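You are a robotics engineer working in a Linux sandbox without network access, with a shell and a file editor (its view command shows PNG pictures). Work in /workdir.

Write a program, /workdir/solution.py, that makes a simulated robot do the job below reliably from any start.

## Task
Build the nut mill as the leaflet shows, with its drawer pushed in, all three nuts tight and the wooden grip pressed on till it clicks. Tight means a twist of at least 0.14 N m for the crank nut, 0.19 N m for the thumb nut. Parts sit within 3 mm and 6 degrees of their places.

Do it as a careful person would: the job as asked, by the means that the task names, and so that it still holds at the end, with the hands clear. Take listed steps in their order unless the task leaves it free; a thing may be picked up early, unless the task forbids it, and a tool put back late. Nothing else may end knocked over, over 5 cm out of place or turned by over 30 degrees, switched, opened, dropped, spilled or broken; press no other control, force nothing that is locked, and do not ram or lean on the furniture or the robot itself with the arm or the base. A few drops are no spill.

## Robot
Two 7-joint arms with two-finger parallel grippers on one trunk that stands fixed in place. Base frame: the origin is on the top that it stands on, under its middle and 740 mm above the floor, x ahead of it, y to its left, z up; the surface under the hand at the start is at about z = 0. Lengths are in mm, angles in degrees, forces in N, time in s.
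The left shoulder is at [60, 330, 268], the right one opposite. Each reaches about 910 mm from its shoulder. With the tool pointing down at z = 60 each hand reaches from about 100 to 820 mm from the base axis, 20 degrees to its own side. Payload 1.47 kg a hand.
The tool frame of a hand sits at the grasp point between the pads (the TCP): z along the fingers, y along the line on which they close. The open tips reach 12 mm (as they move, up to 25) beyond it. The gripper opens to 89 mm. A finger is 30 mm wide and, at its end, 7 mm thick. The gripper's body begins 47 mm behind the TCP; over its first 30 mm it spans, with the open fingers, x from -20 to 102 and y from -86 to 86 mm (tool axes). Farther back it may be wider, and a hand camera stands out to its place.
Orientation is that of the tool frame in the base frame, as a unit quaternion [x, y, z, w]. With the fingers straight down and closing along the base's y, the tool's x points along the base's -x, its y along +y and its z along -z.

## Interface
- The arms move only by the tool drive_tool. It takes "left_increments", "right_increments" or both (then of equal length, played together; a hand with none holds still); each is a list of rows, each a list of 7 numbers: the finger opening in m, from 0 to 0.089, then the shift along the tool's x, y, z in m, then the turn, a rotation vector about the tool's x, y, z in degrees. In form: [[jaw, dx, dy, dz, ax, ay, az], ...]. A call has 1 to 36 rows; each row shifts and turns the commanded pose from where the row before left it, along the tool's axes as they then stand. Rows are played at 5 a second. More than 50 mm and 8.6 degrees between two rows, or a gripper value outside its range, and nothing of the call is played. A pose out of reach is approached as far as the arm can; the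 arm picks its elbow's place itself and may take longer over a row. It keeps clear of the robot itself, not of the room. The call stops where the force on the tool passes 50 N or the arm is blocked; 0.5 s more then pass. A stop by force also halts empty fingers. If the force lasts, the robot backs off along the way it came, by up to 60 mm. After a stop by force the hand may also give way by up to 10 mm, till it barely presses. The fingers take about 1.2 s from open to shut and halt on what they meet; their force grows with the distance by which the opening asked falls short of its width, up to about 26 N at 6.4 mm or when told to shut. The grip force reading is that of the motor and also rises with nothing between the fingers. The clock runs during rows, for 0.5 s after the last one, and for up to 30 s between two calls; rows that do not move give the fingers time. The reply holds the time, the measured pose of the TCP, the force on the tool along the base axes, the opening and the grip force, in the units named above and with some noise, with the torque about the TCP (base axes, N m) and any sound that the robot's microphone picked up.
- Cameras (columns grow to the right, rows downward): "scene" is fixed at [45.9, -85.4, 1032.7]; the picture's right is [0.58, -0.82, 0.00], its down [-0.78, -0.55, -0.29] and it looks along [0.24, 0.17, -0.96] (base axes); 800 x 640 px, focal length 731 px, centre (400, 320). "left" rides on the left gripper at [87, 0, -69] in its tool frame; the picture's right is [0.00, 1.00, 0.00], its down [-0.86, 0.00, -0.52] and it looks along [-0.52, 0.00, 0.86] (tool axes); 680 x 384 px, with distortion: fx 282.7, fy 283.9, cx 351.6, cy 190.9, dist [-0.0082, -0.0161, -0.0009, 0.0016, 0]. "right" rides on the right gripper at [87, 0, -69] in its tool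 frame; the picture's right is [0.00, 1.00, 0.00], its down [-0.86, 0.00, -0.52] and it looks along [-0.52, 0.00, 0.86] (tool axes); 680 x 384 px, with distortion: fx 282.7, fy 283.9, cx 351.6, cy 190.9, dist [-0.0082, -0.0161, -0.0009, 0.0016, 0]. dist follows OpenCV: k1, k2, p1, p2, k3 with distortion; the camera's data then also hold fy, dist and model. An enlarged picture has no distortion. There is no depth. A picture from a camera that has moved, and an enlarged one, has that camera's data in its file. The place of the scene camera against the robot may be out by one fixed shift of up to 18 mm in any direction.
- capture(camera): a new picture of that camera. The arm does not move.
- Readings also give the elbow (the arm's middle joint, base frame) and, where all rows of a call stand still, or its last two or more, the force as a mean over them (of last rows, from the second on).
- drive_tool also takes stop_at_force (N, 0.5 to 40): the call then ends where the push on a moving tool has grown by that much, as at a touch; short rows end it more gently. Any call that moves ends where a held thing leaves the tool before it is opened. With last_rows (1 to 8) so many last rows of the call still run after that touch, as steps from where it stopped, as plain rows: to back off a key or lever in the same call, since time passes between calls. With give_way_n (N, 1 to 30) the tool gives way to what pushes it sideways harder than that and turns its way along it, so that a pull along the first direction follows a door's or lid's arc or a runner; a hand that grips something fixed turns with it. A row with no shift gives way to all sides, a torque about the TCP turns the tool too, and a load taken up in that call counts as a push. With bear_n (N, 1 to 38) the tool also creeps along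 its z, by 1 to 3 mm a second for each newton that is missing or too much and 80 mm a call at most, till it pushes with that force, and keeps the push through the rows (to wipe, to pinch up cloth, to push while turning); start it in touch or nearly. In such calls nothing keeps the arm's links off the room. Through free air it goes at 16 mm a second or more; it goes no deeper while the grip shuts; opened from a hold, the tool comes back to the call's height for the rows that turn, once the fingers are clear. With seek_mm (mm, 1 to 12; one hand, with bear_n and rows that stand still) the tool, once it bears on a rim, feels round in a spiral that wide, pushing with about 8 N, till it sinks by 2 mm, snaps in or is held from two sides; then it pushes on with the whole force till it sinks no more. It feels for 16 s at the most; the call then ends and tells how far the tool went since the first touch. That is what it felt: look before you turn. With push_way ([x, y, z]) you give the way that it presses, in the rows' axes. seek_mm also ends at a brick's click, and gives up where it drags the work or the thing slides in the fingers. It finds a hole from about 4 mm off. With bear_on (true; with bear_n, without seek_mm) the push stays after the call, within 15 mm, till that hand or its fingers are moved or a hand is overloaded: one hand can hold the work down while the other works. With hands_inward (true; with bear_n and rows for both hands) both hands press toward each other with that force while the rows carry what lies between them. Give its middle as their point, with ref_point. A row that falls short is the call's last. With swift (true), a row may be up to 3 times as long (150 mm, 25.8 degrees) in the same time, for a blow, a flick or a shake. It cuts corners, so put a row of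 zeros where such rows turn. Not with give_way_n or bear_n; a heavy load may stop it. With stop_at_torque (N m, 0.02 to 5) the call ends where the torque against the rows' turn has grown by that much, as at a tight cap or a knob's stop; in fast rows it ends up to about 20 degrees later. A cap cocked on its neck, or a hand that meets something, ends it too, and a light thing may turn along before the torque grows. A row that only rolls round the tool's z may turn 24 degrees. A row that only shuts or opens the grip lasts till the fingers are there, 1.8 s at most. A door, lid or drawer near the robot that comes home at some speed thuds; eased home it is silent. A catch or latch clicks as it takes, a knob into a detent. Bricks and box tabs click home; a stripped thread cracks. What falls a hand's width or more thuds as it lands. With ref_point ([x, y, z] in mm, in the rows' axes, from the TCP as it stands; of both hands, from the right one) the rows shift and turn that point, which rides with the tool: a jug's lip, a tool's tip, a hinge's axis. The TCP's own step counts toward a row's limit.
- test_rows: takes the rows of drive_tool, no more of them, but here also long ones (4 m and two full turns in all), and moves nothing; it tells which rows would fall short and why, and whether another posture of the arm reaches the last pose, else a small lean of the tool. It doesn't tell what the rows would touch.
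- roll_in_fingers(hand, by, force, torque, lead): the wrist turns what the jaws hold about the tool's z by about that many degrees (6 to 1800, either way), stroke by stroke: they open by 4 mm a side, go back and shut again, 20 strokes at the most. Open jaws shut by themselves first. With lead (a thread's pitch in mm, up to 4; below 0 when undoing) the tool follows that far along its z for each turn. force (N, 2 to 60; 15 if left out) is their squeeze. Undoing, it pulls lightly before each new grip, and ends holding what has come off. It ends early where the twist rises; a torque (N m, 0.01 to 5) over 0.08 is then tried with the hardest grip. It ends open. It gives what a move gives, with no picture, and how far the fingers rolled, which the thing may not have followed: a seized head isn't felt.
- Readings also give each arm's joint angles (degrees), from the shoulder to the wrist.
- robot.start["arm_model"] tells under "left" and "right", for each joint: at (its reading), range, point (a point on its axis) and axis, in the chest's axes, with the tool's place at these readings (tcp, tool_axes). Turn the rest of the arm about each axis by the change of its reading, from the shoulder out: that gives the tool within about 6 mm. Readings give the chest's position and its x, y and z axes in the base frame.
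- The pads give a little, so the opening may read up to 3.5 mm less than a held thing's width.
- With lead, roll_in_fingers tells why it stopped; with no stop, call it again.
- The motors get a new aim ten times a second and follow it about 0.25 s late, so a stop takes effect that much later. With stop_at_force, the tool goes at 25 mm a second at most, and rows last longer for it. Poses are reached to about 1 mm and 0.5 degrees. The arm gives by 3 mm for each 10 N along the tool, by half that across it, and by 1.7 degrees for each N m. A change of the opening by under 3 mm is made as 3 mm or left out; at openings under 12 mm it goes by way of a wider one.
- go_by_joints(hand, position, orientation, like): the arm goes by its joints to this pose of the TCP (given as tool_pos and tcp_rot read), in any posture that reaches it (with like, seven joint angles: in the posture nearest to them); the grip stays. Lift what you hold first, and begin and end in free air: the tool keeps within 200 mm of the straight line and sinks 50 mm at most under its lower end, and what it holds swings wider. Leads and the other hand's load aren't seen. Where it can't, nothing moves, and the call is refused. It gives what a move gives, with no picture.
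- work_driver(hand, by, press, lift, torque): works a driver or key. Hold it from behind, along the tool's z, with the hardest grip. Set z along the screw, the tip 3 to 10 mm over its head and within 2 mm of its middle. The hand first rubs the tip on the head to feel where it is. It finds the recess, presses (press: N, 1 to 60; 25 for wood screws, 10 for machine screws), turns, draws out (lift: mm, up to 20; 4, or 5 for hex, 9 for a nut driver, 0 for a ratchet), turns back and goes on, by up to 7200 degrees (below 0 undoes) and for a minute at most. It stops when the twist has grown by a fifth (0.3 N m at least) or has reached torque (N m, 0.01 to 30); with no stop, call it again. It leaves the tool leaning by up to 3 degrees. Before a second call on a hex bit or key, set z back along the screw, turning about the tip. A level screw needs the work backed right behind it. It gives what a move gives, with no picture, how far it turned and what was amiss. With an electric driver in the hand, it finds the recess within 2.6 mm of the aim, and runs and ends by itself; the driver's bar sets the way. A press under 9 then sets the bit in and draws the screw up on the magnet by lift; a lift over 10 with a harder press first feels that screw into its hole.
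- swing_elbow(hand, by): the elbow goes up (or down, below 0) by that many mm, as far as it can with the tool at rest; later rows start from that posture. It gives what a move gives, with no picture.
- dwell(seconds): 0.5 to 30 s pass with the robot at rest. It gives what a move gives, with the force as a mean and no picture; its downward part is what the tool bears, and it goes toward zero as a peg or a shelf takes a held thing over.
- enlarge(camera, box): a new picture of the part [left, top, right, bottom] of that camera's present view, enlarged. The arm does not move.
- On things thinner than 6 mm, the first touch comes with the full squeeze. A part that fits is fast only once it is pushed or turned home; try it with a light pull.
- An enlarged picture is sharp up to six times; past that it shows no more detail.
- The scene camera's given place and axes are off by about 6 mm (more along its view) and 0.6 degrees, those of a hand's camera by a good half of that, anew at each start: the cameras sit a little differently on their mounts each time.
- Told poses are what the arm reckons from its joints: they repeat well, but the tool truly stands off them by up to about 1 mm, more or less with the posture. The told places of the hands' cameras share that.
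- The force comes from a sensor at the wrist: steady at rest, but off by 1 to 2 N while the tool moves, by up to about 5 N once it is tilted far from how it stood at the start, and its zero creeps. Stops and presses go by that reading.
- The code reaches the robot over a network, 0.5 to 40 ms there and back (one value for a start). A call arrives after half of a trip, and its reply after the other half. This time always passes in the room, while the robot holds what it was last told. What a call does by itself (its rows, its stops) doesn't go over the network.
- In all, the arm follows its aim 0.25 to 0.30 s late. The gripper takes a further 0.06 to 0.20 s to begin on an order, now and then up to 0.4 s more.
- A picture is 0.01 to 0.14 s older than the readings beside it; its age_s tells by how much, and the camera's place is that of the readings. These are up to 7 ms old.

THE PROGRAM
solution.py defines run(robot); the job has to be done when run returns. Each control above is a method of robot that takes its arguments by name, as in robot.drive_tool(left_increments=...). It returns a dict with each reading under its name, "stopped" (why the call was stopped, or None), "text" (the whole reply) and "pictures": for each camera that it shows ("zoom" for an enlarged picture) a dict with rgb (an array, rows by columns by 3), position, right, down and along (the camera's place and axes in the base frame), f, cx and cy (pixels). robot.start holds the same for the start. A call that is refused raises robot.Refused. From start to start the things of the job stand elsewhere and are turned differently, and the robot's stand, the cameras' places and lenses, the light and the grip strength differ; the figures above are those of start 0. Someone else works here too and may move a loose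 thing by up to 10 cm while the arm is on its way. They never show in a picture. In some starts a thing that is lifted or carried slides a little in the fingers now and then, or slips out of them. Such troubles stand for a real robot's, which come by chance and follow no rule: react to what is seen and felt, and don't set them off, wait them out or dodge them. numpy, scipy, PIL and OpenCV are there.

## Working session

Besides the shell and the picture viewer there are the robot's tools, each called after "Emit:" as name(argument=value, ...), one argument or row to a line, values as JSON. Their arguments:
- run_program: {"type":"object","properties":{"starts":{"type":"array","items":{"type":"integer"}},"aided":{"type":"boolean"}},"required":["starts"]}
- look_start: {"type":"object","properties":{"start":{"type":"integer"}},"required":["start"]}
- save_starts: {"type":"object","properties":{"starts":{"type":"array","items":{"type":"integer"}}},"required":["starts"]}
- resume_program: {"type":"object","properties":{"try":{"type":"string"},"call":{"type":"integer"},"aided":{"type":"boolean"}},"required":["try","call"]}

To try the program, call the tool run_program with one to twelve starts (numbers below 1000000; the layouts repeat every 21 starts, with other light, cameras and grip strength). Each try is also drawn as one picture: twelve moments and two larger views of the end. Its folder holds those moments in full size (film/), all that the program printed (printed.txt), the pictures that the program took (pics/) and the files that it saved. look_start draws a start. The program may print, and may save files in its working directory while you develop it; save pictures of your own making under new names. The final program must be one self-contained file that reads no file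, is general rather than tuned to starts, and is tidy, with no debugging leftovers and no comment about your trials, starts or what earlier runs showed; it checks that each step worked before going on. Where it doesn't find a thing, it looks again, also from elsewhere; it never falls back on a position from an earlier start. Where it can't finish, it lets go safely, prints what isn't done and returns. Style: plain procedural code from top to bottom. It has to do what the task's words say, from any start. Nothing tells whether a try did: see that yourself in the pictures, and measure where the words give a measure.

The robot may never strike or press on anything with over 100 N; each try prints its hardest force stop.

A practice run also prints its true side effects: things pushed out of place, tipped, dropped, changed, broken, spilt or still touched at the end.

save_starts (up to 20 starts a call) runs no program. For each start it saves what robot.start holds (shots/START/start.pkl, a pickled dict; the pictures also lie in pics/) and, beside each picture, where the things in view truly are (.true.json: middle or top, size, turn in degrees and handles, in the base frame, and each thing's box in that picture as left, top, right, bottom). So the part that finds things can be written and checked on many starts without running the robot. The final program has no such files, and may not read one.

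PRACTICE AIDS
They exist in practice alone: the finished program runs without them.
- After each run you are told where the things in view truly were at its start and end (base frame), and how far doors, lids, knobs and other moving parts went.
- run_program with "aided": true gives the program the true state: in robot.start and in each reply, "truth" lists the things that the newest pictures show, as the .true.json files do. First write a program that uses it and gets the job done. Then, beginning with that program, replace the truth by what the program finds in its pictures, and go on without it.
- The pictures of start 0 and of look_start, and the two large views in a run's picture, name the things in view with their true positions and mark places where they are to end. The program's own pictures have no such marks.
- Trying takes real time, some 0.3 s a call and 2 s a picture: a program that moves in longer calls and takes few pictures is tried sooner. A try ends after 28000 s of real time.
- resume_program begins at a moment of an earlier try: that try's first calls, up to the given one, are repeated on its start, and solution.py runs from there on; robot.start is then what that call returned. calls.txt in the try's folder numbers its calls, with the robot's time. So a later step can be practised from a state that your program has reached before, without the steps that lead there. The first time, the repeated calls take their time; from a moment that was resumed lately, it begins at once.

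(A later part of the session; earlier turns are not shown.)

```bash
cd /workdir; cat src/25_parts.py | sed -n 1,134p; sed -n '/^def find_stand/,/^def find_clutter/p' src/55_finding.py | head -120
```

```text
# ---------------------------------------------------------------------------------------------
# The mill's parts. Each has its origin under its middle, with z up as it is built in.
# ---------------------------------------------------------------------------------------------

POST_X = 58
CRANK_THROW = 76
PARTS = ('drawer', 'ring', 'shaft', 'hopper', 'spacer 1', 'spacer 2', 'bar', 'thumb nut 1', 'thumb nut 2',
         'bush', 'collar', 'crank', 'crank nut', 'grip')
ROUND = ('ring', 'hopper', 'spacer', 'thumb nut', 'bush', 'collar', 'crank nut', 'grip')
TWO_FACED = ('spacer', 'bush', 'collar', 'bar')
ON_BOARD = {'bar': flat_pose(0, -3, 18), 'shaft': flat_pose(0, 42.3, 11)}


def kind_of(name):
    return name.rstrip(' 12')


def shape_of(name):
    return SHAPES[kind_of(name)]


def uprights(x0, x1, y0, y1, z0, z1):
    return np.vstack([seam((x, y, z0), (x, y, z1)) for x in (x0, x1) for y in (y0, y1)])


def box_edges(x0, x1, y0, y1, z0, z1):
    return np.vstack([frame(x0, x1, y0, y1, z0), frame(x0, x1, y0, y1, z1), uprights(x0, x1, y0, y1, z0, z1)])


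def body_shape():
    """The posts stand along x; the drawer's slot opens toward -y."""
    solids = [block(-80, 80, -65.2, 65.2, 0, 6), block(-76, 76, -61, 61, 6, 9), block(-71.8, 71.8, -56.8, 56.8, 52, 63),
              block(-70, -29, -54, 54, 9, 52), block(29, 70, -54, 54, 9, 52), block(-30, 30, 34, 54, 9, 52),
              lathe([(30, 63), (30, 69.6)], [(25.7, 63), (25.7, 69.6)], outline=False)]
    edges = [frame(-80, 80, -65.2, 65.2, 6), frame(-71.8, 71.8, -56.8, 56.8, 63), rim(30, 69.6), rim(25.7, 69.6),
             rim(9.3, 63.5), rim(5.3, 63.5), rim(16.7, 63.5)]
    for x in (-POST_X, POST_X):
        solids.append(lathe([(4, 63), (4, 144.6), (3, 145.8)], x=x))
        edges.append(rim(3, 145.8, x))
    return shape(solids, edges)


def drawer_shape():
    """The knob is at -y."""
    solids = [block(-27.3, 27.3, -33.7, 53.3, 0, 3), block(-27.3, 27.3, -33.7, -29, 0, 37),
              block(-27.3, 27.3, 49.4, 53.3, 0, 37), block(-27.3, -23.5, -33.7, 53.3, 0, 37),
              block(23.5, 27.3, -33.7, 53.3, 0, 37), block(-5.5, 5.5, -53.3, -41, 14.5, 25.5)]
    knob = [rim(7.8, y)[:, [0, 2, 1, 3, 5, 4]] + [0, 0, 20, 0, 0, 0] for y in (-52, -43.5)]
    knob += [seam((x, -52, 20), (x, -43.5, 20)) for x in (-7.8, 7.8)]
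    return shape(solids, [box_edges(-27.3, 27.3, -33.7, 53.3, 0, 37), frame(-23.5, 23.5, -29, 49.4, 37), *knob])


def sleeve_shape(radius, height, bore, chamfer):
    body = lathe([(radius, 0), (radius, height)], [(bore, 0), (bore, height)])
    return shape([body], [rim(r, z) for r in (radius - chamfer, bore + 0.7) for z in (0, height)])


def nut_shape(radius, boss, bore):
    knurl = radius - 0.25
    body = lathe([(boss, 0), (boss, 3), (knurl, 4), (knurl, 16), (radius - 2, 18)])
    return shape([body], [rim(radius - 2, 18), rim(knurl, 16), rim(knurl, 4), rim(boss, 0), rim(bore, 0)])


def ring_shape():
    body = lathe([(24, 0), (24, 23), (22.9, 24)], [(15.5, 0), (20.4, 24)])
    return shape([body], [rim(22.9, 24), rim(20.4, 24), rim(24, 23), rim(15.5, 0), rim(24, 0)])


def hopper_shape():
    body = lathe([(26.3, 0), (26.3, 12), (42.3, 52)], [(24.3, 0), (24.3, 12), (40.7, 52)])
    return shape([body], [rim(42.3, 52), rim(40.7, 52), rim(24.3, 0), rim(26.3, 0)])


def shaft_shape():
    """The sides of its square face along x and y."""
    solids = [lathe([(4, 0), (4, 9)]), lathe([(14.5, 9), (6, 31.3)]), lathe([(5, 31.3), (5, 103.6)]),
              block(-3.3, 3.3, -3.3, 3.3, 103.6, 111), lathe([(3, 111), (3, 122.2), (2, 123.5)])]
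    return shape(solids, [rim(14.5, 9), rim(6, 31.3), rim(5, 103.6), rim(2, 123.5),
                          frame(-3.3, 3.3, -3.3, 3.3, 111), uprights(-3.4, 3.4, -3.4, 3.4, 103.6, 111)])


def tip_shape():
    """The shaft's upper end, in the shaft's axes."""
    whole = shaft_shape()
    return shape([lathe([(5, 96), (5, 103.6)]), *whole['solids'][3:]], [whole['edges'][whole['edges'][:, 2] > 96]])


def bar_shape():
    holes = [rim(r, z, x) for r, x in ((4.6, -POST_X), (5.6, 0), (4.6, POST_X)) for z in (0, 9.7)]
    return shape([block(-71, 71, -12, 12, 0, 9.7)], [box_edges(-71, 71, -12, 12, 0, 9.7), *holes])


def crank_shape():
    """The origin is under the square hole; the pin is at +x."""
    solids = [block(-11, 86, -10, 10, 0, 9.5), lathe([(4, 9.5), (4, 31), (3, 32)], x=CRANK_THROW)]
    holes = [frame(-3.8, 3.8, -3.8, 3.8, z) for z in (0, 9.5)]
    return shape(solids, [box_edges(-10.8, 85.8, -9.85, 9.85, 0, 9.5), *holes, rim(3, 32, CRANK_THROW)])


def grip_shape():
    body = lathe([(8, 0), (8.9, 8), (12, 17), (13, 27), (12, 34.3), (8, 40)])
    return shape([body], [rim(8, 0), rim(8, 40), rim(4.5, 0)])


def board_shape():
    """The bar lies along x on the rails; the shaft stands at +y."""
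    solids = [block(-90, 90, -62, 62, 0, 7.5), lathe([(14, 7.5), (14, 20)], y=42.3, outline=False)]
    edges = [box_edges(-90, 90, -62, 62, 0, 7.5)]
    for x in (-30, 30):
        solids.append(block(x - 5, x + 5, -59.5, 16, 7.5, 18))
        edges.append(frame(x - 4.8, x + 4.8, -59.5, 16, 18))
    return shape(solids, edges)


def leaflet_shape():
    """A tent with its ridge along y and its print toward -x."""
    steps = [block(z / 3 - 90, 90 - z / 3, -209, 209, 0, z) for z in range(20, 270, 40)]
    foot, ridge = np.array([(-91, -210, 0), (-91, 210, 0)]), np.array([(0, -210, 270), (0, 210, 270)])
    form = shape(steps, [seam(*foot), seam(foot[0], ridge[0]), seam(foot[1], ridge[1])])
    form['surface'] = np.array([(x, y, 270 - abs(x) * 270 / 91) for x in spread(-91, 91, 2.6) for y in spread(-210, 210, 8)])
    return form


SHAPES = {
    'body': body_shape(), 'drawer': drawer_shape(), 'ring': ring_shape(), 'shaft': shaft_shape(),
    'hopper': hopper_shape(), 'spacer': sleeve_shape(10, 60, 4.5, 0), 'bar': bar_shape(),
    'thumb nut': nut_shape(13, 8, 4.2), 'bush': sleeve_shape(12, 10, 5.5, 0.5), 'collar': sleeve_shape(13.8, 15, 5.5, 0.3),
    'crank': crank_shape(), 'crank nut': nut_shape(11, 7, 3.3), 'grip': grip_shape(), 'board': board_shape(),
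    'leaflet': leaflet_shape(), 'arm base': shape([lathe([(65, 0), (65, 10), (52, 150), (56, 300)])]),
    'tip': tip_shape(),
    'post': shape([lathe([(4, 134), (4, 144.6), (3, 145.8)])], [rim(3, 145.8)]),
    'pin': shape([lathe([(4, 22), (4, 31), (3, 32)], x=CRANK_THROW)], [rim(3, 32, CRANK_THROW)]),
    'mast': shape([lathe([(53, 0), (53, 90)]), lathe([(34, 90), (34, 700)], x=-12)]),
}
def find_stand(work, name, views):
    """Finds the mill's body or the board, with the parts that sit on it."""
    things = work['things']
    if name in things and still_there(work, name, views):
        return
    if name in things:
        group = {other: things.pop(other) for other in (*riders(work, name), name)}
    else:
        group = {part: {'on': name, 'seat': seat, 'doubt': 2} for part, seat in ON_BOARD.items() if name == 'board'}
    form = dict(SHAPES[name], fitted=[(shape_of(part), thing['seat']) for part, thing in group.items() if part != name])
    score, pose = best_of(offers_for(work, name, form, views, [unexplained(work, view) for view in views]))
    log('   found', name, pose is not None and P(pose), '%.2f' % score)
    if score > 0.08 or name in group:
        things.update(group)
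    if score <= 0.08:
        raise RuntimeError(f'the {name} is not to be seen')
    if name == 'body' and name in group and pose[:3, 0] @ group[name]['pose'][:3, 0] < 0:
        pose = pose @ turned((0, 0, 180))
    note_pose(work, name, pose, 2)


def find_table(work, views):
    """Sets the bounds of the top that the views show; walls are taken to stand on them."""
    cells = level_cells((-100, -1000), (1000, 1200))
    blue = np.zeros(cells.shape[:2], bool)
    for view in views:
        # A camera's aim is in doubt, so the farther off a cell is, the more of the top has to show behind it.
        doubt = (np.linalg.norm(cells - view['pose'][:3, 3], axis=-1, keepdims=True) - 400).clip(0) / 22
        blue |= pick_out(view, colours(view), cells + doubt * UP, -1) == TABLE
    labels, sizes = cv2.connectedComponentsWithStats(cv2.morphologyEx(np.uint8(blue), cv2.MORPH_OPEN, np.ones((7, 7))))[1:3]
    points = cells[np.isin(labels, 1 + np.flatnonzero(sizes[1:, 4] > 400))][:, :2]
    arms = np.vstack([arm_cloud(work, hand) for hand in HANDS])
    low, high = (arms[:, :2] - arms[:, 3:] + 10).min(0), (arms[:, :2] + arms[:, 3:] - 10).max(0)
    points = np.vstack([points, (points[0, 0], low[1]), high])
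    work['table'] = np.array([points.min(0), points.max(0)])


def find_leaflets(work, views):
    form, (near, far) = SHAPES['leaflet'], work['table']
    shifts = np.array([(x, y, 0) for x in np.arange(far[0] - 150, far[0] - 60, 6) for y in np.arange(near[1], far[1], 6)])
    inner, outer = form['edges'][::4, :3] * (0.94, 0.95, 0.9) + (0, 0, 12), form['edges'][::4, :3] * (1.1, 1.05, 1)
    for name in ('leaflet 1', 'leaflet 2'):
        scores = np.zeros(len(shifts))
        for view in views:
            a, b = (pick_out(view, colours(view), shifts[:, None] + points, -1) for points in (inner, outer))
            scores += ((a == PALE) & (b == TABLE)).sum(1) - (a == TABLE).sum(1)
        place = shifts[scores.argmax()]
        near_views = [cropped(view, corners(form, pose_at(place), 20)) for view in views]
        pose, match = fit(form, pose_at(place), near_views, 10 * LEVEL_PLAY, (12, 6, 3, 2))
        log('   leaflet', P(pose), match, scores.max())
        if match > 0.12 and scores.max() > 20:
            note_pose(work, name, pose, 3)
        shifts = shifts[np.abs(shifts[:, 1] - place[1]) > 400]


def find_clutter(work, views):
```

```bash
cd /workdir; for r in 054_start161 044_start100; do echo == $r; grep -v '^ *File\|~~\|\^\^\|refused\|CHECKPOINT\|still there' runs/$r/log.txt | grep -B12 -A1 "MISHAP.*its thread" | cut -c1-200; done; echo; grep -h "down thumb nut\|down crank nut" runs/05[247]_start*/log.txt | grep -v "set down" | awk '{print $(NF>0?1:1), $0}' | sed 's/.*down \(.* nut\).*short \([-0-9.]*\).*/\1 \2/' | sort | awk '{k=$1; a[k]=a[k]" "$NF} END{for(k in a) print k, a[k]}'
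```

```text
== 054_start161
#653 rolled [ -6.4 -41.8 -25.  159.1 -19.4  60.9 -54.1] t986 [287.6 476.  171.5] h-38 F [0.0, -0.4, 0.1] op 39.0 cpu144
#656 rolled [ -6.4 -41.8 -24.8 159.  -19.4  61.1 -54.1] t1000 [287.9 475.8 171.9] h-38 F [0.1, -0.3, 0.3] op 39.0 cpu144
#662 rolled [ -6.4 -41.1 -25.1 158.4 -18.8  61.7 -54.7] t1016 [286.9 476.6 172.3] h-38 F [-0.1, -0.5, 0.2] op 39.0 cpu144
#665 rolled [ -6.5 -41.9 -24.8 158.9 -19.1  61.3 -54.2] t1030 [287.7 476.  172.9] h-38 F [-0.1, -0.4, 0.2] op 39.0 cpu144
#669 rolled [ -6.8 -41.5 -24.3 158.8 -19.   61.3 -53.9] t1045 [287.5 476.  172.8] h-38 F [0.0, -0.4, 0.3] op 38.7 cpu144
#675 rolled [ -6.5 -41.5 -24.9 158.6 -18.9  61.4 -54.7] t1062 [287.6 476.  173. ] h-38 F [-0.1, -0.3, 0.2] op 38.7 cpu144
#677 rolled [ -6.8 -41.6 -24.5 158.6 -18.9  61.5 -54.3] t1075 [287.1 476.3 173.5] h-38 F [0.1, -0.4, 0.3] op 38.4 cpu144
#679 rolled [ -6.8 -41.5 -24.6 158.6 -18.6  61.5 -54.5] t1088 [287.3 476.  173.5] h-38 F [0.0, -0.2, 0.1] op 38.4 cpu144
#682 rolled [ -6.9 -41.6 -24.3 158.7 -18.8  61.5 -54.6] t1102 [287.3 476.  173.7] h-38 F [0.1, -0.4, 0.3] op 38.4 cpu144
   #686 roll_in_fingers: stopped: the grip shut on nothing
#686 rolled [-39.  -38.4   6.9 158.6   4.1  59.5  76.1] t1110 [288.8 475.1 177. ] h112 F [0.0, -0.3, 0.3] op 0.0 cpu144
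   seated thumb nut 2 [-0.5 -0.2 11. ] tilt 0.0 0.00 1.00
MISHAP the thumb nut 2 is not seen on its thread
STEP make_safe 689 MB 325
== 044_start100
#410 set down thumb nut 1 short -1.9 [310. 200.   0.] y-35.0 t0.0 t478 [311.7 196.3  33.4] h-65 F [-0.1, -0.2, 0.6] op 26.0 cpu108
   measure thumb nut 1 [311.5 200.3  -0. ] y-35.0 t0.0 moved [ 1.5  0.3 -0. ] 0.0 score ['0.66']
#425 gripped thumb nut 1 t494 [311.3 200.8  29.4] h-5 F [0.2, -0.1, 0.9] op 26.0 cpu109
   held thumb nut 1 [ 0.3 -0.2  0.1] 0.58
   peek [ 0.2 29.8 -5.3]
   aim post [419.7 298.   -0. ] y128.0 t0.0 moved [ 0.  2. -0.] 0.0 0.87
   slid? thumb nut 1 [-0.3 -0.   0.3] [ 0.1 -0.2 -0. ] ['1.47', '1.49', '1.49', '0.88', '0.88'] 
#440 down thumb nut 1 short -2.1 t508 [419.5 297.3 171.3] h68 F [0.7, 0.9, -2.8] op 25.5 cpu111
#441 rolled [ 19.1 -19.4 -16.4 144.4  -6.6  54.4 -74.8] t515 [415.  317.3 177.6] h-82 F [0.3, 0.0, 0.1] op 39.2 cpu111
   #446 roll_in_fingers: stopped: the jaws are shut, and hold nothing
#446 rolled [ -1.5 -17.7   6.5 143.6   2.4  53.8  71.3] t525 [419.2 297.2 177.8] h68 F [0.3, 0.0, -0.1] op 0.0 cpu111
   seated thumb nut 1 [ 0.9 -0.3 -3.1] tilt 0.0 0.21 0.47
MISHAP the thumb nut 1 is not seen on its thread
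STEP make_safe 449 MB 283

thumb  -0.9 -1.0 -1.3 -1.7 -1.7 -1.8 -1.8 -1.9 -1.9 -1.9 -2.1 -2.1 -2.2 -2.2 -2.2 -2.2 -2.3 -2.3 -2.3 -2.3 -2.3 -2.3 -2.3 -2.3 -2.4 -2.4 -2.4 -2.4 -2.4 -2.4 -2.4 -2.4 -2.4 -2.5 -2.5 -2.5 -2.5 -2.5 -2.5 -2.5 -2.5 -2.5 -2.5 -2.6 -2.6 -2.6 -2.6 -2.6 -2.6 -2.7 -2.7 -2.7 -2.8 -2.8 -2.8 0.1 0.1 0.3 0.3 0.5 0.6 0.6 0.9 1.8
crank  -0.3 -0.5 -0.6 -0.7 -0.7 -0.8 -0.8 -0.8 -0.9 -0.9 -0.9 -0.9 -1.0 -1.0 -1.0 -1.0 -1.0 -1.0 -1.0 -1.1 -1.1 -1.1 -1.1 -1.4 -1.4 -1.4 1.8 2.0 2.0
```

```bash
cd /workdir; python - <<'E'
import glob,re,numpy as np
# first-stroke statistics
for f in sorted(glob.glob('runs/05[247]_start*/log.txt'))[:40]:
    L=[l for l in open(f) if re.match(r'#\d+ (down (thumb|crank) nut|rolled)',l)]
    out=[]
    for i,l in enumerate(L):
        if ' down ' in l and i+3<len(L) and 'rolled' in L[i+1]:
            g=lambda s:(np.array(re.findall(r't\d+ \[(.*?)\]',s)[0].split(),float),float(re.findall(r'op ([\d.]+)',s)[0]),re.findall(r'F \[(.*?)\]',s)[0].split(',')[2])
            p=[g(x) for x in L[i:i+4]]
            out.append('%s z%.1f %+.1f %+.1f %+.1f xy%.1f op%.0f'%(l.split()[2][0],p[0][0][2],*[q[0][2]-p[0][0][2] for q in p[1:]],np.linalg.norm((p[1][0]-p[0][0])[:2]),p[1][1]))
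    print(f[5:17],' | '.join(out))
E
```

```text
052_start126 t z169.8 -0.4 -0.8 -1.4 xy0.9 op38 | t z169.6 +0.5 +0.3 -0.5 xy0.6 op38 | c z205.0 -2.8 -3.9 -4.3 xy0.7 op34
052_start127 t z170.4 +0.7 +0.6 +0.1 xy1.5 op38 | t z175.1 -2.0 -2.7 -2.4 xy0.7 op39 | c z205.1 -1.5 -2.4 -2.5 xy1.8 op33
052_start128 t z172.8 -0.1 -1.0 -1.2 xy0.8 op39 | t z169.9 +0.5 +0.3 +0.0 xy1.8 op39
052_start129 t z170.2 -0.5 -0.6 -2.2 xy0.5 op39 | t z170.3 -0.5 -1.4 -1.5 xy0.4 op39 | c z207.9 -0.7 -1.4 -1.7 xy1.1 op33
052_start135 t z172.5 -2.0 -2.0 -2.6 xy0.6 op39 | t z170.4 -0.5 -0.9 -1.4 xy0.1 op39 | c z204.8 -1.7 -1.9 -2.8 xy0.5 op33
052_start136 t z170.9 +0.2 +0.2 -0.1 xy0.1 op39 | t z173.0 -1.0 -1.1 -1.6 xy0.2 op39 | c z204.9 -1.4 -1.4 -1.8 xy0.7 op33
052_start137 t z170.0 -0.7 -1.3 -1.9 xy0.4 op39 | t z170.3 -0.3 -0.6 -1.1 xy1.1 op38
052_start140 t z170.4 -0.5 -1.3 -1.9 xy0.6 op38 | t z169.9 -0.5 -0.6 -0.8 xy0.1 op38 | c z205.4 -0.9 -1.0 -1.5 xy0.4 op33
052_start141 t z170.7 +0.6 -0.2 -0.9 xy1.3 op39 | t z171.0 -0.5 -0.7 -1.2 xy1.8 op38 | c z206.0 -1.5 -1.6 -2.1 xy1.9 op33
052_start142 t z170.2 -0.8 -1.9 -2.5 xy2.1 op38 | t z173.4 -0.2 -0.8 -2.0 xy1.7 op39 | c z207.0 -0.9 -1.1 -1.8 xy0.9 op33
052_start143 t z170.3 -1.6 -2.1 -2.6 xy3.2 op39 | t z170.1 -0.6 -1.4 -2.1 xy1.1 op39 | c z204.1 -0.3 -1.3 -1.6 xy1.0 op33
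054_start147 t z170.4 +0.0 -1.1 -1.4 xy0.2 op39 | t z170.4 -0.3 -0.4 -1.6 xy0.9 op39 | c z205.5 -0.4 -0.2 -0.9 xy1.2 op33
054_start148 t z170.2 +0.6 +0.6 +0.5 xy3.2 op38 | t z170.9 +0.3 +0.3 +0.7 xy1.7 op38 | c z204.5 -1.3 -1.9 -2.1 xy2.1 op32
054_start149 t z170.7 -0.3 -0.3 -0.6 xy1.6 op39 | t z173.5 +0.3 +0.2 +0.4 xy0.3 op39 | c z204.4 -0.5 -1.4 -1.6 xy0.2 op33
054_start150 t z171.3 -0.6 -1.5 -2.0 xy1.0 op39 | t z170.2 -0.6 -0.4 -1.4 xy2.0 op39 | c z205.6 -0.5 -0.3 +0.0 xy0.3 op33
054_start156 t z170.4 +0.6 +0.4 +0.3 xy1.6 op39 | t z170.3 -0.5 -0.8 -0.5 xy1.9 op38 | c z204.7 -1.1 -1.2 -2.4 xy1.6 op33
054_start158 t z171.3 +0.5 +0.0 +0.2 xy2.2 op39 | t z171.2 -0.6 -1.9 -2.5 xy1.4 op39
054_start161 t z170.4 +0.1 -0.4 -1.1 xy0.7 op38 | t z173.0 +0.6 +0.2 +0.3 xy0.9 op39 | c z204.6 -1.6 -1.6 -2.1 xy0.1 op33
054_start162 t z170.2 -0.8 -1.4 -1.7 xy1.4 op39 | t z171.8 -1.7 -2.9 -3.4 xy0.7 op39 | c z204.6 -1.6 -1.7 -2.5 xy0.4 op33
054_start163 t z169.9 -0.6 -1.0 -1.8 xy0.1 op38 | t z171.0 +0.2 -0.8 -0.9 xy0.3 op39 | c z208.2 +0.1 -0.2 -0.1 xy0.6 op34
054_start164 t z170.7 -1.0 -1.6 -2.3 xy1.6 op39 | t z169.8 -0.6 -0.8 -0.5 xy0.5 op39 | c z205.0 -0.5 -1.3 -1.3 xy1.5 op33
054_start166 t z172.5 +0.1 -0.2 -0.9 xy0.7 op39 | t z170.6 +2.0 +1.7 +1.0 xy0.3 op39 | c z205.1 -1.5 -2.3 -3.1 xy0.6 op34
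057_start170 t z170.5 -0.4 -0.9 -0.9 xy0.4 op39 | t z170.7 -0.6 -0.9 -0.6 xy0.4 op39 | c z205.9 -1.0 -1.9 -2.5 xy1.0 op34
057_start172 t z170.7 -0.4 -1.0 -1.3 xy1.7 op39 | t z173.8 -0.7 -1.1 -2.3 xy0.8 op38 | c z204.2 -0.4 -0.9 -1.3 xy0.4 op33
057_start173 t z170.0 +0.3 -1.1 -1.5 xy0.7 op39 | t z171.5 -1.2 -1.6 -2.2 xy0.7 op38 | c z205.4 -0.8 -1.7 -2.2 xy1.0 op33
057_start174 t z170.7 -0.8 -0.9 -1.2 xy2.9 op39 | t z170.1 -0.9 -1.1 -1.8 xy0.4 op39 | c z205.0 -1.2 -1.8 -2.2 xy0.9 op33
057_start175 t z169.7 -0.5 +0.0 -2.0 xy0.2 op38 | t z170.8 -1.2 -1.8 -1.7 xy1.3 op38 | c z204.8 -1.4 -1.1 -2.1 xy0.4 op34
057_start176 t z171.1 -0.8 -1.1 -1.7 xy0.6 op39 | t z170.4 +0.4 +0.2 -1.1 xy0.9 op38 | c z205.1 -1.5 -1.6 -2.6 xy0.6 op33
057_start178 t z170.7 -0.9 -1.4 -2.1 xy1.5 op39 | t z172.8 +0.1 -0.9 -0.5 xy1.9 op39 | c z205.1 -0.3 -0.7 -1.2 xy0.9 op33
057_start179 
057_start180 t z170.4 +0.4 -1.2 -1.1 xy1.2 op39 | t z170.8 -0.8 -1.7 -0.7 xy2.6 op39 | c z204.8 -0.9 -1.1 -1.5 xy1.9 op33
057_start181 t z170.2 -0.7 -1.0 -1.7 xy0.5 op39 | t z170.1 -0.1 -0.8 -1.2 xy0.3 op38 | c z205.3 -0.7 -0.6 -2.1 xy0.8 op34
057_start186 t z173.2 -0.4 +0.0 -0.8 xy0.1 op38 | t z170.4 +0.5 -1.2 -1.4 xy0.8 op39 | c z204.7 -0.5 -0.5 -1.2 xy0.9 op34
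```

```bash
cd /workdir; awk '($2>1088 && $2<1345)' runs/058_start189/calls.txt | awk '{printf "%s:%s ", $2, substr($4,1,2)}'; echo; awk '($2>1395 && $2<1432)' runs/058_start189/calls.txt | awk '{printf "%s:%s ", $2, substr($4,1,2)}'; python dev/pv.py 058_start189 1088 1435 4 500 12 "z<300 and y>-120"; grep -n "first clutter" src/*.py
```

```text
1088.2:dr 1089.1:dr 1090.5:dr 1090.5:en 1091.9:dr 1094.1:go 1096.2:go 1096.2:te 1096.2:en 1097.3:go 1097.3:te 1097.3:en 1098.7:dr 1100.4:dr 1108.3:ro 1112.9:dr 1113.8:dr 1122.5:ro 1127.1:dr 1128.0:dr 1129.0:dr 1130.0:dr 1138.5:ro 1143.0:dr 1144.0:dr 1145.0:dr 1145.9:dr 1146.8:dr 1155.3:ro 1159.9:dr 1160.9:dr 1161.8:dr 1162.8:dr 1163.7:dr 1172.5:ro 1177.1:dr 1185.6:ro 1190.2:dr 1191.1:dr 1192.1:dr 1193.0:dr 1194.0:dr 1202.8:ro 1207.4:dr 1208.3:dr 1209.3:dr 1210.2:dr 1211.2:dr 1219.7:ro 1224.3:dr 1225.2:dr 1233.7:ro 1238.3:dr 1246.8:ro 1251.4:dr 1259.9:ro 1264.4:dr 1265.4:dr 1266.3:dr 1267.3:dr 1275.8:ro 1280.4:dr 1281.3:dr 1289.9:ro 1294.5:dr 1295.5:dr 1296.4:dr 1304.9:ro 1309.5:dr 1310.4:dr 1311.4:dr 1312.3:dr 1313.3:dr 1339.5:ro 1339.5:en 1340.7:dr 1342.2:dr 
1410.4:ro 1414.3:dr 1415.3:dr 1431.3:ro 1431.3:en 4
src/55_finding.py:183:    then, now = (gap_map(work, work[key])[cell_of(work, cells)] for key in ('first clutter', 'clutter'))
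src/58_survey.py:15:    work.update({key: np.zeros((0, 4)) for key in ('clutter', 'first clutter', 'kept free')})
src/58_survey.py:182:        work['first clutter'], work['first views'] = work['clutter'].copy(), dict.fromkeys(work['things'], backdrops)
```

View /workdir/dev/m.png

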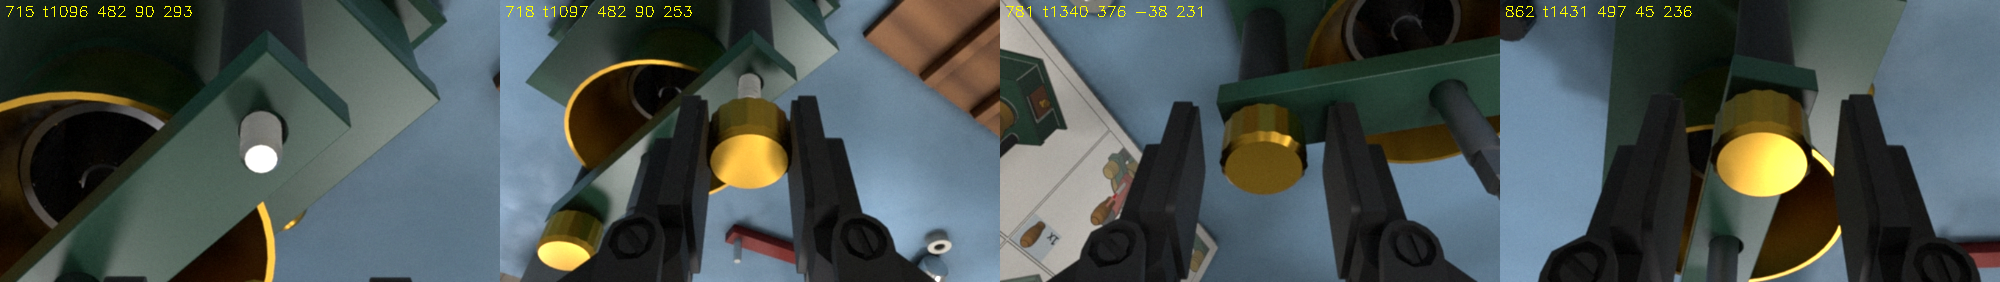

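```bash
cd /workdir; wc -l src/*; cat src/60_handling*
```

```text
    18 src/00_head.py
    67 src/10_geometry.py
   142 src/20_shapes.py
   134 src/25_parts.py
   145 src/30_fitting.py
    57 src/35_colours.py
   122 src/40_hands.py
    69 src/43_things.py
   372 src/45_routes.py
   169 src/50_looking.py
   344 src/55_finding.py
   182 src/58_survey.py
   321 src/60_handling.py
   190 src/70_siting.py
   539 src/80_steps.py
  2871 total
# ---------------------------------------------------------------------------------------------
# Taking and setting down
# ---------------------------------------------------------------------------------------------

# How an upright part is held: the spots, the height of the finger tips there, its width between
# the pads, and the headings of the tool in the part's axes.
ANY_WAY = tuple(range(0, 360, 15))
MIDDLE = ((0, 0),)
HOLDS = {
    'drawer': (((0, -18.5),), 14, 54, (90, 270)),
    'ring': (MIDDLE, 10.5, 48, ANY_WAY),
    'shaft': (MIDDLE, 72, 10, ANY_WAY),
    'hopper': (MIDDLE, 37, 84.5, ANY_WAY),
    'spacer': (MIDDLE, 46, 20, ANY_WAY),
    'bar': (MIDDLE, 1.5, 24, (0, 180)),
    'thumb nut': (MIDDLE, 4, 26, ANY_WAY),
    'bush': (MIDDLE, 2, 24, ANY_WAY),
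    'collar': (MIDDLE, 3, 28, ANY_WAY),
    'crank': (((28, 0), (42, 0), (56, 0)), 2, 20, (0, 180)),
    'crank nut': (MIDDLE, 4, 22, ANY_WAY),
    'grip': (MIDDLE, 19, 26, ANY_WAY),
}
# Further holds, which only serve to move a part: the crank's pin and the drawer's rear half.
SPARE_HOLDS = {'crank': (((CRANK_THROW, 0),), 14, 8, (60, 90, 120, 240, 270, 300)), 'drawer': (((0, 10), (0, 36)), 14, 54, (90, 270))}
# The x, y and z of the spots inside a part that the pads may cover, however it lies.
WAISTS = {
    'drawer': ((-16, 0, 16), (-18, 10, 38), (10, 27)), 'bar': ((-35, 0, 35), (-5, 5), (5,)), 'crank': ((20, 38, 53), (-4, 4), (5,)),
    **{kind: ((0,), (0,), heights) for kind, heights in {
        'ring': (6, 12, 18), 'shaft': (55, 75, 92), 'hopper': (6, 50), 'spacer': (10, 30, 50), 'thumb nut': (7, 13),
        'bush': (5,), 'collar': (5, 10), 'crank nut': (7, 13), 'grip': (25,)}.items()}}
# Every way up that a part can be, by tilt and bearing, as the rotation that turns it so.
WAYS_UP = Rotation.from_euler('zy', [(-turn, -tilt) for tilt in range(0, 181, 5) for turn in range(0, 360, 5)], degrees=True).as_matrix()
# These can be built in from how they lie.
LIE_READY = ('grip', 'shaft')
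PITCHES = (0, 15, -15, 30, -30, -37, 45, 60)
# The hopper is held aslant, so that the shaft passes beside the palm.
BUILD_PITCH = {'hopper': 35}


def span_of(name, hold, half=17):
    """The least and the greatest y of the part beside fingers that are twice half wide, for a pose of the tool in the part's axes."""
    x, y, z = carry(inverse(hold), surface(shape_of(name))).T
    beside = y[(np.abs(x) < half) & (z < 26)]
    return beside.min(initial=0), beside.max(initial=0)


def gape_for(name, hold):
    """The opening in which the fingers go round the part."""
    return np.clip(2 * np.abs(span_of(name, hold)).max() + 9, 17, WIDEST)


def holding_pose(spot, width, heading, pitch, shy=0):
    """The tool's pose with its lowest finger corner level with the spot, and its pads above it or shy of it."""
    axes, tip = tool_axes(heading, pitch), finger_reach(width)
    pad = axes @ (-8 * np.clip(pitch / 30, -1, 1), 0, tip - 6) + spin((0, 0, heading)) @ (shy * np.sign(pitch), 0, 0)
    corner = axes @ (-15.5 * np.sign(pitch), 0, tip)
    return pose_at(np.subtract(spot, (pad[0], pad[1], corner[2])), axes)


def upright_holds(name, pitch):
    """Tool poses, in the part's axes, that hold it as it stands."""
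    spots, tips, width, headings = HOLDS[kind_of(name)]
    return [holding_pose((*spot, tips), width, heading, pitch) for spot in spots for heading in headings]


def holds_on(work, name, pitches, makeshift=False, shy=0):
    """Tool poses, in the part's axes, that hold it if it rests ready: the usual ones, or makeshifts for a tight spot."""
    pose, form, kind = pose_of(work, name), shape_of(name), kind_of(name)
    spots, tips, width, headings = SPARE_HOLDS.get(kind, HOLDS[kind]) if makeshift else HOLDS[kind]
    if tilt_of(pose) < 30:
        holds = [(holding_pose((*spot, 1.5 if makeshift and tips < 5 else tips), width, heading, pitch, shy), spot)
                 for pitch, spot, heading in product(pitches, spots, headings)]
        # The pads have to reach well past the middle of its top, or they squeeze it out.
        return [hold for hold, spot in holds if carry(inverse(hold), (*spot, form['high'][2]))[2] < finger_reach(width) - 3.5]
    if tilt_of(pose) > 125 or kind not in LIE_READY:
        return []
    spots, headings = carry(pose, [(0, 0, min(tips + more, form['high'][2] - 3)) for more in (6, 12)]), (0, 180)
    if makeshift and kind == 'grip':
        spots, headings = [middle_of(form, pose)], (90, 270)
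    floor = carry(pose, surface(form))[:, 2].min() + 1.5
    return [inverse(pose) @ holding_pose((x, y, max(floor, z - 9)), width, bearing(pose[:3, 2]) + heading, pitch, shy)
            for pitch, (x, y, z), heading in product(pitches, spots, headings)]


def settling(name):
    """For each way up: how low the part reaches, how roughly it settles, and whether it ends upright (0), lying (1) or over (2)."""
    form, ups = shape_of(name), WAYS_UP[:, 2]
    if 'settling' not in form:
        grid = np.stack(np.meshgrid(*map(spread, form['low'], form['high'], (1.7, 1.7, 1.7))), -1).reshape(-1, 3)
        lows = np.array([(surface(form) @ up).min() for up in ups])
        heights = ups @ grid[buried(form, grid, 0)].mean(0) - lows
        nearby = [np.flatnonzero(ups @ up > np.cos(np.radians(11))) for up in ups]
        rests = np.array([ways[heights[ways].argmin()] for ways in nearby])
        for _ in range(6):
            rests = rests[rests]
        ends = np.digitize(-np.abs(ups[rests, 2]) if kind_of(name) in TWO_FACED else -ups[rests, 2], (-0.8, 0.8))
        falls = heights - heights[rests] + np.degrees(np.arccos((ups * ups[rests]).sum(1).clip(max=1))) / 8
        form['settling'] = lows, np.where([np.ptp(ends[ways]) for ways in nearby], 1e3, falls), ends
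    return form['settling']


def releases(name, hold):
    """Ways (cost, rotation, height) to let go of a part that is held so, for the hand to stay off the table; the best first."""
    (lows, falls, ends), ups, gape = settling(name), WAYS_UP[:, 2], gape_for(name, hold)
    hand = np.vstack([corners(solid, hold) for solid in hand_shape(gape)['solids'] + finger_blocks(gape - 9)[:2]])
    heights = (lows + 0.8 - (ups @ hand.T).min(1)).clip(0)
    _, rolls, leans = np.degrees(np.arccos((-ups @ hold[:3, :3]).clip(-1, 1))).T
    costs = 50 * ends + falls + heights + (leans / 25) ** 2 + ((rolls - 90) / 20) ** 2 + 4 * ((ups[:, 2] < 1) | (heights > 3))
    best = {np.argmin(costs + 1e3 * (leans > most)) for most in (82, 62, 47, 32)}
    return [(costs[i], WAYS_UP[i], heights[i]) for i in sorted(best, key=costs.__getitem__) if falls[i] + heights[i] < 35]


def release_cost(name, hold):
    return min((cost for cost, _, _ in releases(name, hold)), default=np.inf)


def fallen_holds(work, name):
    """Lists of holds on a part that lies anyhow; those come first from which it can best be stood up."""
    pose, skin, spots = pose_of(work, name), surface(shape_of(name)), list(product(*WAISTS[kind_of(name)]))
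    up, turned_part, options = pose[2, :3], kind_of(name) in (*ROUND, 'shaft'), []
    ways = [units(np.cross(UP, up + (1e-6, 0, 0))), UP] if turned_part else np.eye(3)
    for across, spot in product([side * way for way in ways for side in (-1, 1) if abs(way @ up) < 0.55], spots):
        down = units(across * (across @ up) - up)
        level = np.c_[np.cross(across, down), across, down]
        low, high = span_of(name, pose_at(spot - 20 * down, level), 5)
        width = high - low
        for pitch, aside, depth in product(PITCHES, (0, -9, 9) if turned_part else (0,), (5, 9, 14)):
            hold = pose_at(spot, level @ spin((0, pitch, 0))) @ pose_at((aside, (low + high) / 2, depth - finger_reach(width)))
            if gape_for(name, hold) - 10.5 < width < 86 and extent(hand_shape(width), pose @ hold)[0][2] > 1 and \
                    distance_to(hand_shape(width + 9), carry(inverse(hold), skin)).min() > 1.5:
                options.append((release_cost(name, hold) + (pitch / 35) ** 2 + abs(aside) / 6 + (14 - depth) / 4, hold))
    holds = [hold for _, hold in ranked(options, lambda option: option[0])]
    yaws = ANY_WAY if turned_part and abs(up[2]) > 0.85 else (0,)
    for first, last in ((0, 6), (6, 20), (20, 60), (60, len(holds))):
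        group = [turned((0, 0, yaw)) @ hold for hold in holds[first:last] for yaw in yaws]
        yield group[::len(group) // 300 * 6 + 1]
    # As a last resort the fingers come askew, and turn the part as they shut.
    pivot = pose_at(middle_of(shape_of(name), np.eye(4)))
    yield [pivot @ turned(yaw * up) @ inverse(pivot) @ hold for hold in holds[::len(holds) // 60 + 1] for yaw in (-20, 20, -40, 40)]


def holds_to_move(work, name):
    """Lists of holds in which the part can be moved, the best first."""
    usual = holds_on(work, name, PITCHES)
    yield [hold for hold in usual if release_cost(name, hold) < 50] if tilt_of(pose_of(work, name)) > 30 else []
    yield usual
    for shy in (0, 4, 8, 12):
        yield holds_on(work, name, PITCHES, makeshift=True, shy=shy)
    if tilt_of(pose_of(work, name)) > 5:
        yield from fallen_holds(work, name)


def approach(work, hand, name, holds, suits):
    """Brings the open hand above the part, for the best of the holds that suits; gives that hold."""
    pose, cloud = pose_of(work, name), obstacles(work, [name])
    top = extent(shape_of(name), pose)[1][2]

    def height(hold):
        return top + 25 - extent(hand_shape(gape_for(name, hold)), pose @ hold)[0][2]

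    def cost(hold):
        return awkwardness(work, hand, pose @ hold, gape_for(name, hold), cloud, height(hold)) + (180 - tilt_of(pose @ hold)) / 12

    for hold in islice(filter(suits, ranked(holds, cost)), 10):
        park(work, other_hand(hand))
        work['jaw'][hand] = gape_for(name, hold)
        if travel(work, hand, shifted(pose @ hold, height(hold) * way_out(work, pose @ hold)), [pose @ hold]):
            return hold
    return None


def take(work, hand, name, holds, suits):
    """Picks the part up in one of the holds that suits, if the hand can."""
    for _ in range(3):
        hold, expected = approach(work, hand, name, holds, suits), pose_of(work, name)
        if hold is None:
            return False
        expect(work, hand, name, 7, 7.5)
        goal = pose_of(work, name) @ hold
        if angle_between(goal[:3, 0], (expected @ hold)[:3, 0]) < 20 and \
                fits(work, hand, goal, work['jaw'][hand], obstacles(work, [name])):
            break
    else:
        return False
    up = units(way_out(work, goal) - goal[:3, 1] * goal[2, 1])
    settle(work, hand, shifted(goal, (tool_pose(work, hand)[2, 3] - goal[2, 3] - 18) * up / up[2]), 0.5)
    short = push_to(work, hand, goal, 4)
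    if short > 3:
        raise RuntimeError(f'something is in the way of the fingers at the {name}')
    settle(work, hand, shifted(goal, max(short, 0) * up), 0.4)
    work['things'][name] = {'hand': hand, 'in hand': inverse(tool_pose(work, hand)) @ pose_of(work, name), 'doubt': 0}
    work['things'][name]['in hand'][1, 3] = inverse(hold)[1, 3]
    set_jaw(work, hand, 0)
    show(work, hand, 'gripped ' + name)
    note_held(work, hand, name)
    foot = extent(shape_of(name), pose_of(work, name))[0][2]
    rise(work, hand, np.max(around(obstacles(work), pose_of(work, name)[:3, 3], 12)[:, 2] - foot + 8, initial=35))
    return True


def let_go(work, hand, name, pose):
    """Opens the fingers and lifts them clear of the part, which is to stay at that pose."""
    work['things'][name] = {'pose': pose, 'doubt': 2}
    set_jaw(work, hand, opening_of(work, hand) + 9)
    tips = extent(hand_shape(work['jaw'][hand]), tool_pose(work, hand))[0][2]
    rise(work, hand, max(extent(shape_of(name), pose)[1][2] + 25 - tips, 25))


def gap_map(work, cloud):
    """The level distance from each cell of the table to the cloud or the table's bounds."""
    low, high = work['table']
    free = np.ones(((high - low) / CELL).astype(int) + 1, np.uint8)
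    free[[0, -1]] = free[:, [0, -1]] = 0
    free[cell_of(work, cloud)] = 0
    return cv2.distanceTransform(free, cv2.DIST_L2, 5) * CELL


def cell_of(work, points):
    low, high = work['table']
    index = ((points[..., :2].clip(low, high - CELL / 2) - low) / CELL + 0.49).astype(int)
    return index[..., 0], index[..., 1]


def free_places(work, hand, name):
    """Places where the part may be left for the builder, the best first."""
    cloud = np.vstack([obstacles(work, [name]), work['kept free']])
    cells, form = level_cells(*work['table']), shape_of(name)
    room, tall = (gap_map(work, some)[cell_of(work, cells)] for some in (cloud, cloud[cloud[:, 2] > 100]))
    room -= np.linalg.norm((form['high'] - form['low'])[:2]) / 2
    reach = {arm: np.linalg.norm(cells[..., :2] - work['shoulder'][arm][:2], axis=-1) for arm in HANDS}
    cost = (np.linalg.norm(cells - pose_of(work, name)[:3, 3], axis=-1) / 10 + 2 * (40 - room).clip(0) + (110 - tall).clip(0)
            + (260 - np.minimum(*reach.values())).clip(0) + (np.maximum(reach[hand], reach[work['builder']]) - 560).clip(0) / 2
            + (190 - cells[..., 0]).clip(0))
    cost[room < 14] = np.inf
    places = []
    while len(places) < 8 and np.isfinite(cost.min()):
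        places.append(cells[np.unravel_index(cost.argmin(), cost.shape)])
        cost[np.linalg.norm(cells - places[-1], axis=-1) < 50] = np.inf
    return places


def let_settle(work, hand, name, pose):
    """Opens the fingers and draws them back from a part that has yet to settle; then looks how it lies."""
    del work['things'][name]
    set_jaw(work, hand, opening_of(work, hand) + 9)
    push_to(work, hand, tool_pose(work, hand) @ pose_at((0, 0, -30)), 5)
    rise(work, hand, 70)
    score, pose = examine(work, name, pose)
    if score < FAINT:
        raise RuntimeError(f'the {name} has not stayed where it was put')
    note_pose(work, name, pose, 1)


def go_to_set_down(work, hand, name, suits):
    """Carries the held part over a place where the builder can take it again; gives the pose to let it go in."""
    form, cloud, hold = shape_of(name), obstacles(work), hold_on(work, name)
    wanted = [other for other in upright_holds(name, BUILD_PITCH.get(name, 0))[::-1] if suits(other)]

    def cost(pose):
        easy = tilt_of(pose) > 1 or any(awkwardness(work, work['builder'], pose @ other, gape_for(name, other), cloud) < 3
                                        for other in wanted)
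        return awkwardness(work, hand, shifted(pose @ hold, 3 * UP), gape_for(name, hold), cloud, 40) + (0 if easy else 5)

    for (_, axes, height), place in product(releases(name, hold), free_places(work, hand, name)):
        for pose in ranked([resting(form, spin((0, 0, yaw)) @ axes, place + height * UP) for yaw in range(0, 360, 30)], cost)[:2]:
            if travel(work, hand, shifted(pose @ hold, 30 * UP), [pose @ hold]):
                return pose
    raise RuntimeError(f'there is no place to set the {name} down')


def set_down(work, hand, name, suits=lambda hold: True):
    """Leaves the held part on the table, upright if it can."""
    for _ in range(5):
        pose = go_to_set_down(work, hand, name, suits)
        if not has_slid(work, hand, name):
            short = push_to(work, hand, shifted(pose @ hold_on(work, name), -4 * UP), 3) - 4
            show(work, hand, 'set down %s short %.1f %s' % (name, short, P(pose)))
            if short < 5 and tilt_of(pose) < 1 and pose[2, 3] < 3:
                return let_go(work, hand, name, shifted(pose, -pose[2, 3] * UP))
            if short < 5:
                return let_settle(work, hand, name, pose)
            work['clutter'] = np.vstack([work['clutter'], (*middle_of(shape_of(name), pose)[:2], short, 10)])
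            rise(work, hand, 40)
    raise RuntimeError(f'the {name} does not get down to the table')


def move_aside(work, name, suits=lambda hold: True, waiting=()):
    """Moves a part to a free place, with either hand, and first its neighbours if they are in the way."""
    for _ in range(8):
        for holds in holds_to_move(work, name):
            for hand in (work['builder'], other_hand(work['builder'])):
                if take(work, hand, name, holds, partial(releases, name)):
                    return set_down(work, hand, name, suits)
        skin = carry(pose_of(work, name), surface(shape_of(name)))
        gaps = {other: distance_to(shape_of(other), carry(inverse(pose_of(work, other)), skin)).min()
                for other in loose_parts(work) if other not in (name, *waiting)}
        if min(gaps.values(), default=np.inf) < 50 and len(waiting) < 2:
            move_aside(work, min(gaps, key=gaps.get), waiting=(name, *waiting))
        else:
            # The heights of unknown things are upper bounds; the fingers feel their way where they are lowered.
            near = np.linalg.norm(work['clutter'][:, :2] - skin[:, :2].mean(0), axis=1) < 120
            work['clutter'][near, 2] = work['clutter'][near, 2] / 2 - 6
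    raise RuntimeError(f'no hand can take the {name}')


def fetch(work, name, suits):
    """Gets the part into the builder's hand, in a hold that suits."""
    for _ in range(7):
        if name not in work['things']:
            # It may lie hidden under a part that leans on it.
            for other in loose_parts(work):
                if 8 < tilt_of(pose_of(work, other)) < 30:
                    move_aside(work, other)
            raise RuntimeError(f'the {name} is not to be seen')
        if held_by(work, work['builder']) == name:
            return
        pitches = (BUILD_PITCH.get(name, 0),) if tilt_of(pose_of(work, name)) < 30 else (-30, -15, 0, 45)
        if take(work, work['builder'], name, holds_on(work, name, pitches), suits):
            return
        move_aside(work, name, suits)
    raise RuntimeError(f'the {name} cannot be taken as it has to be held')
```

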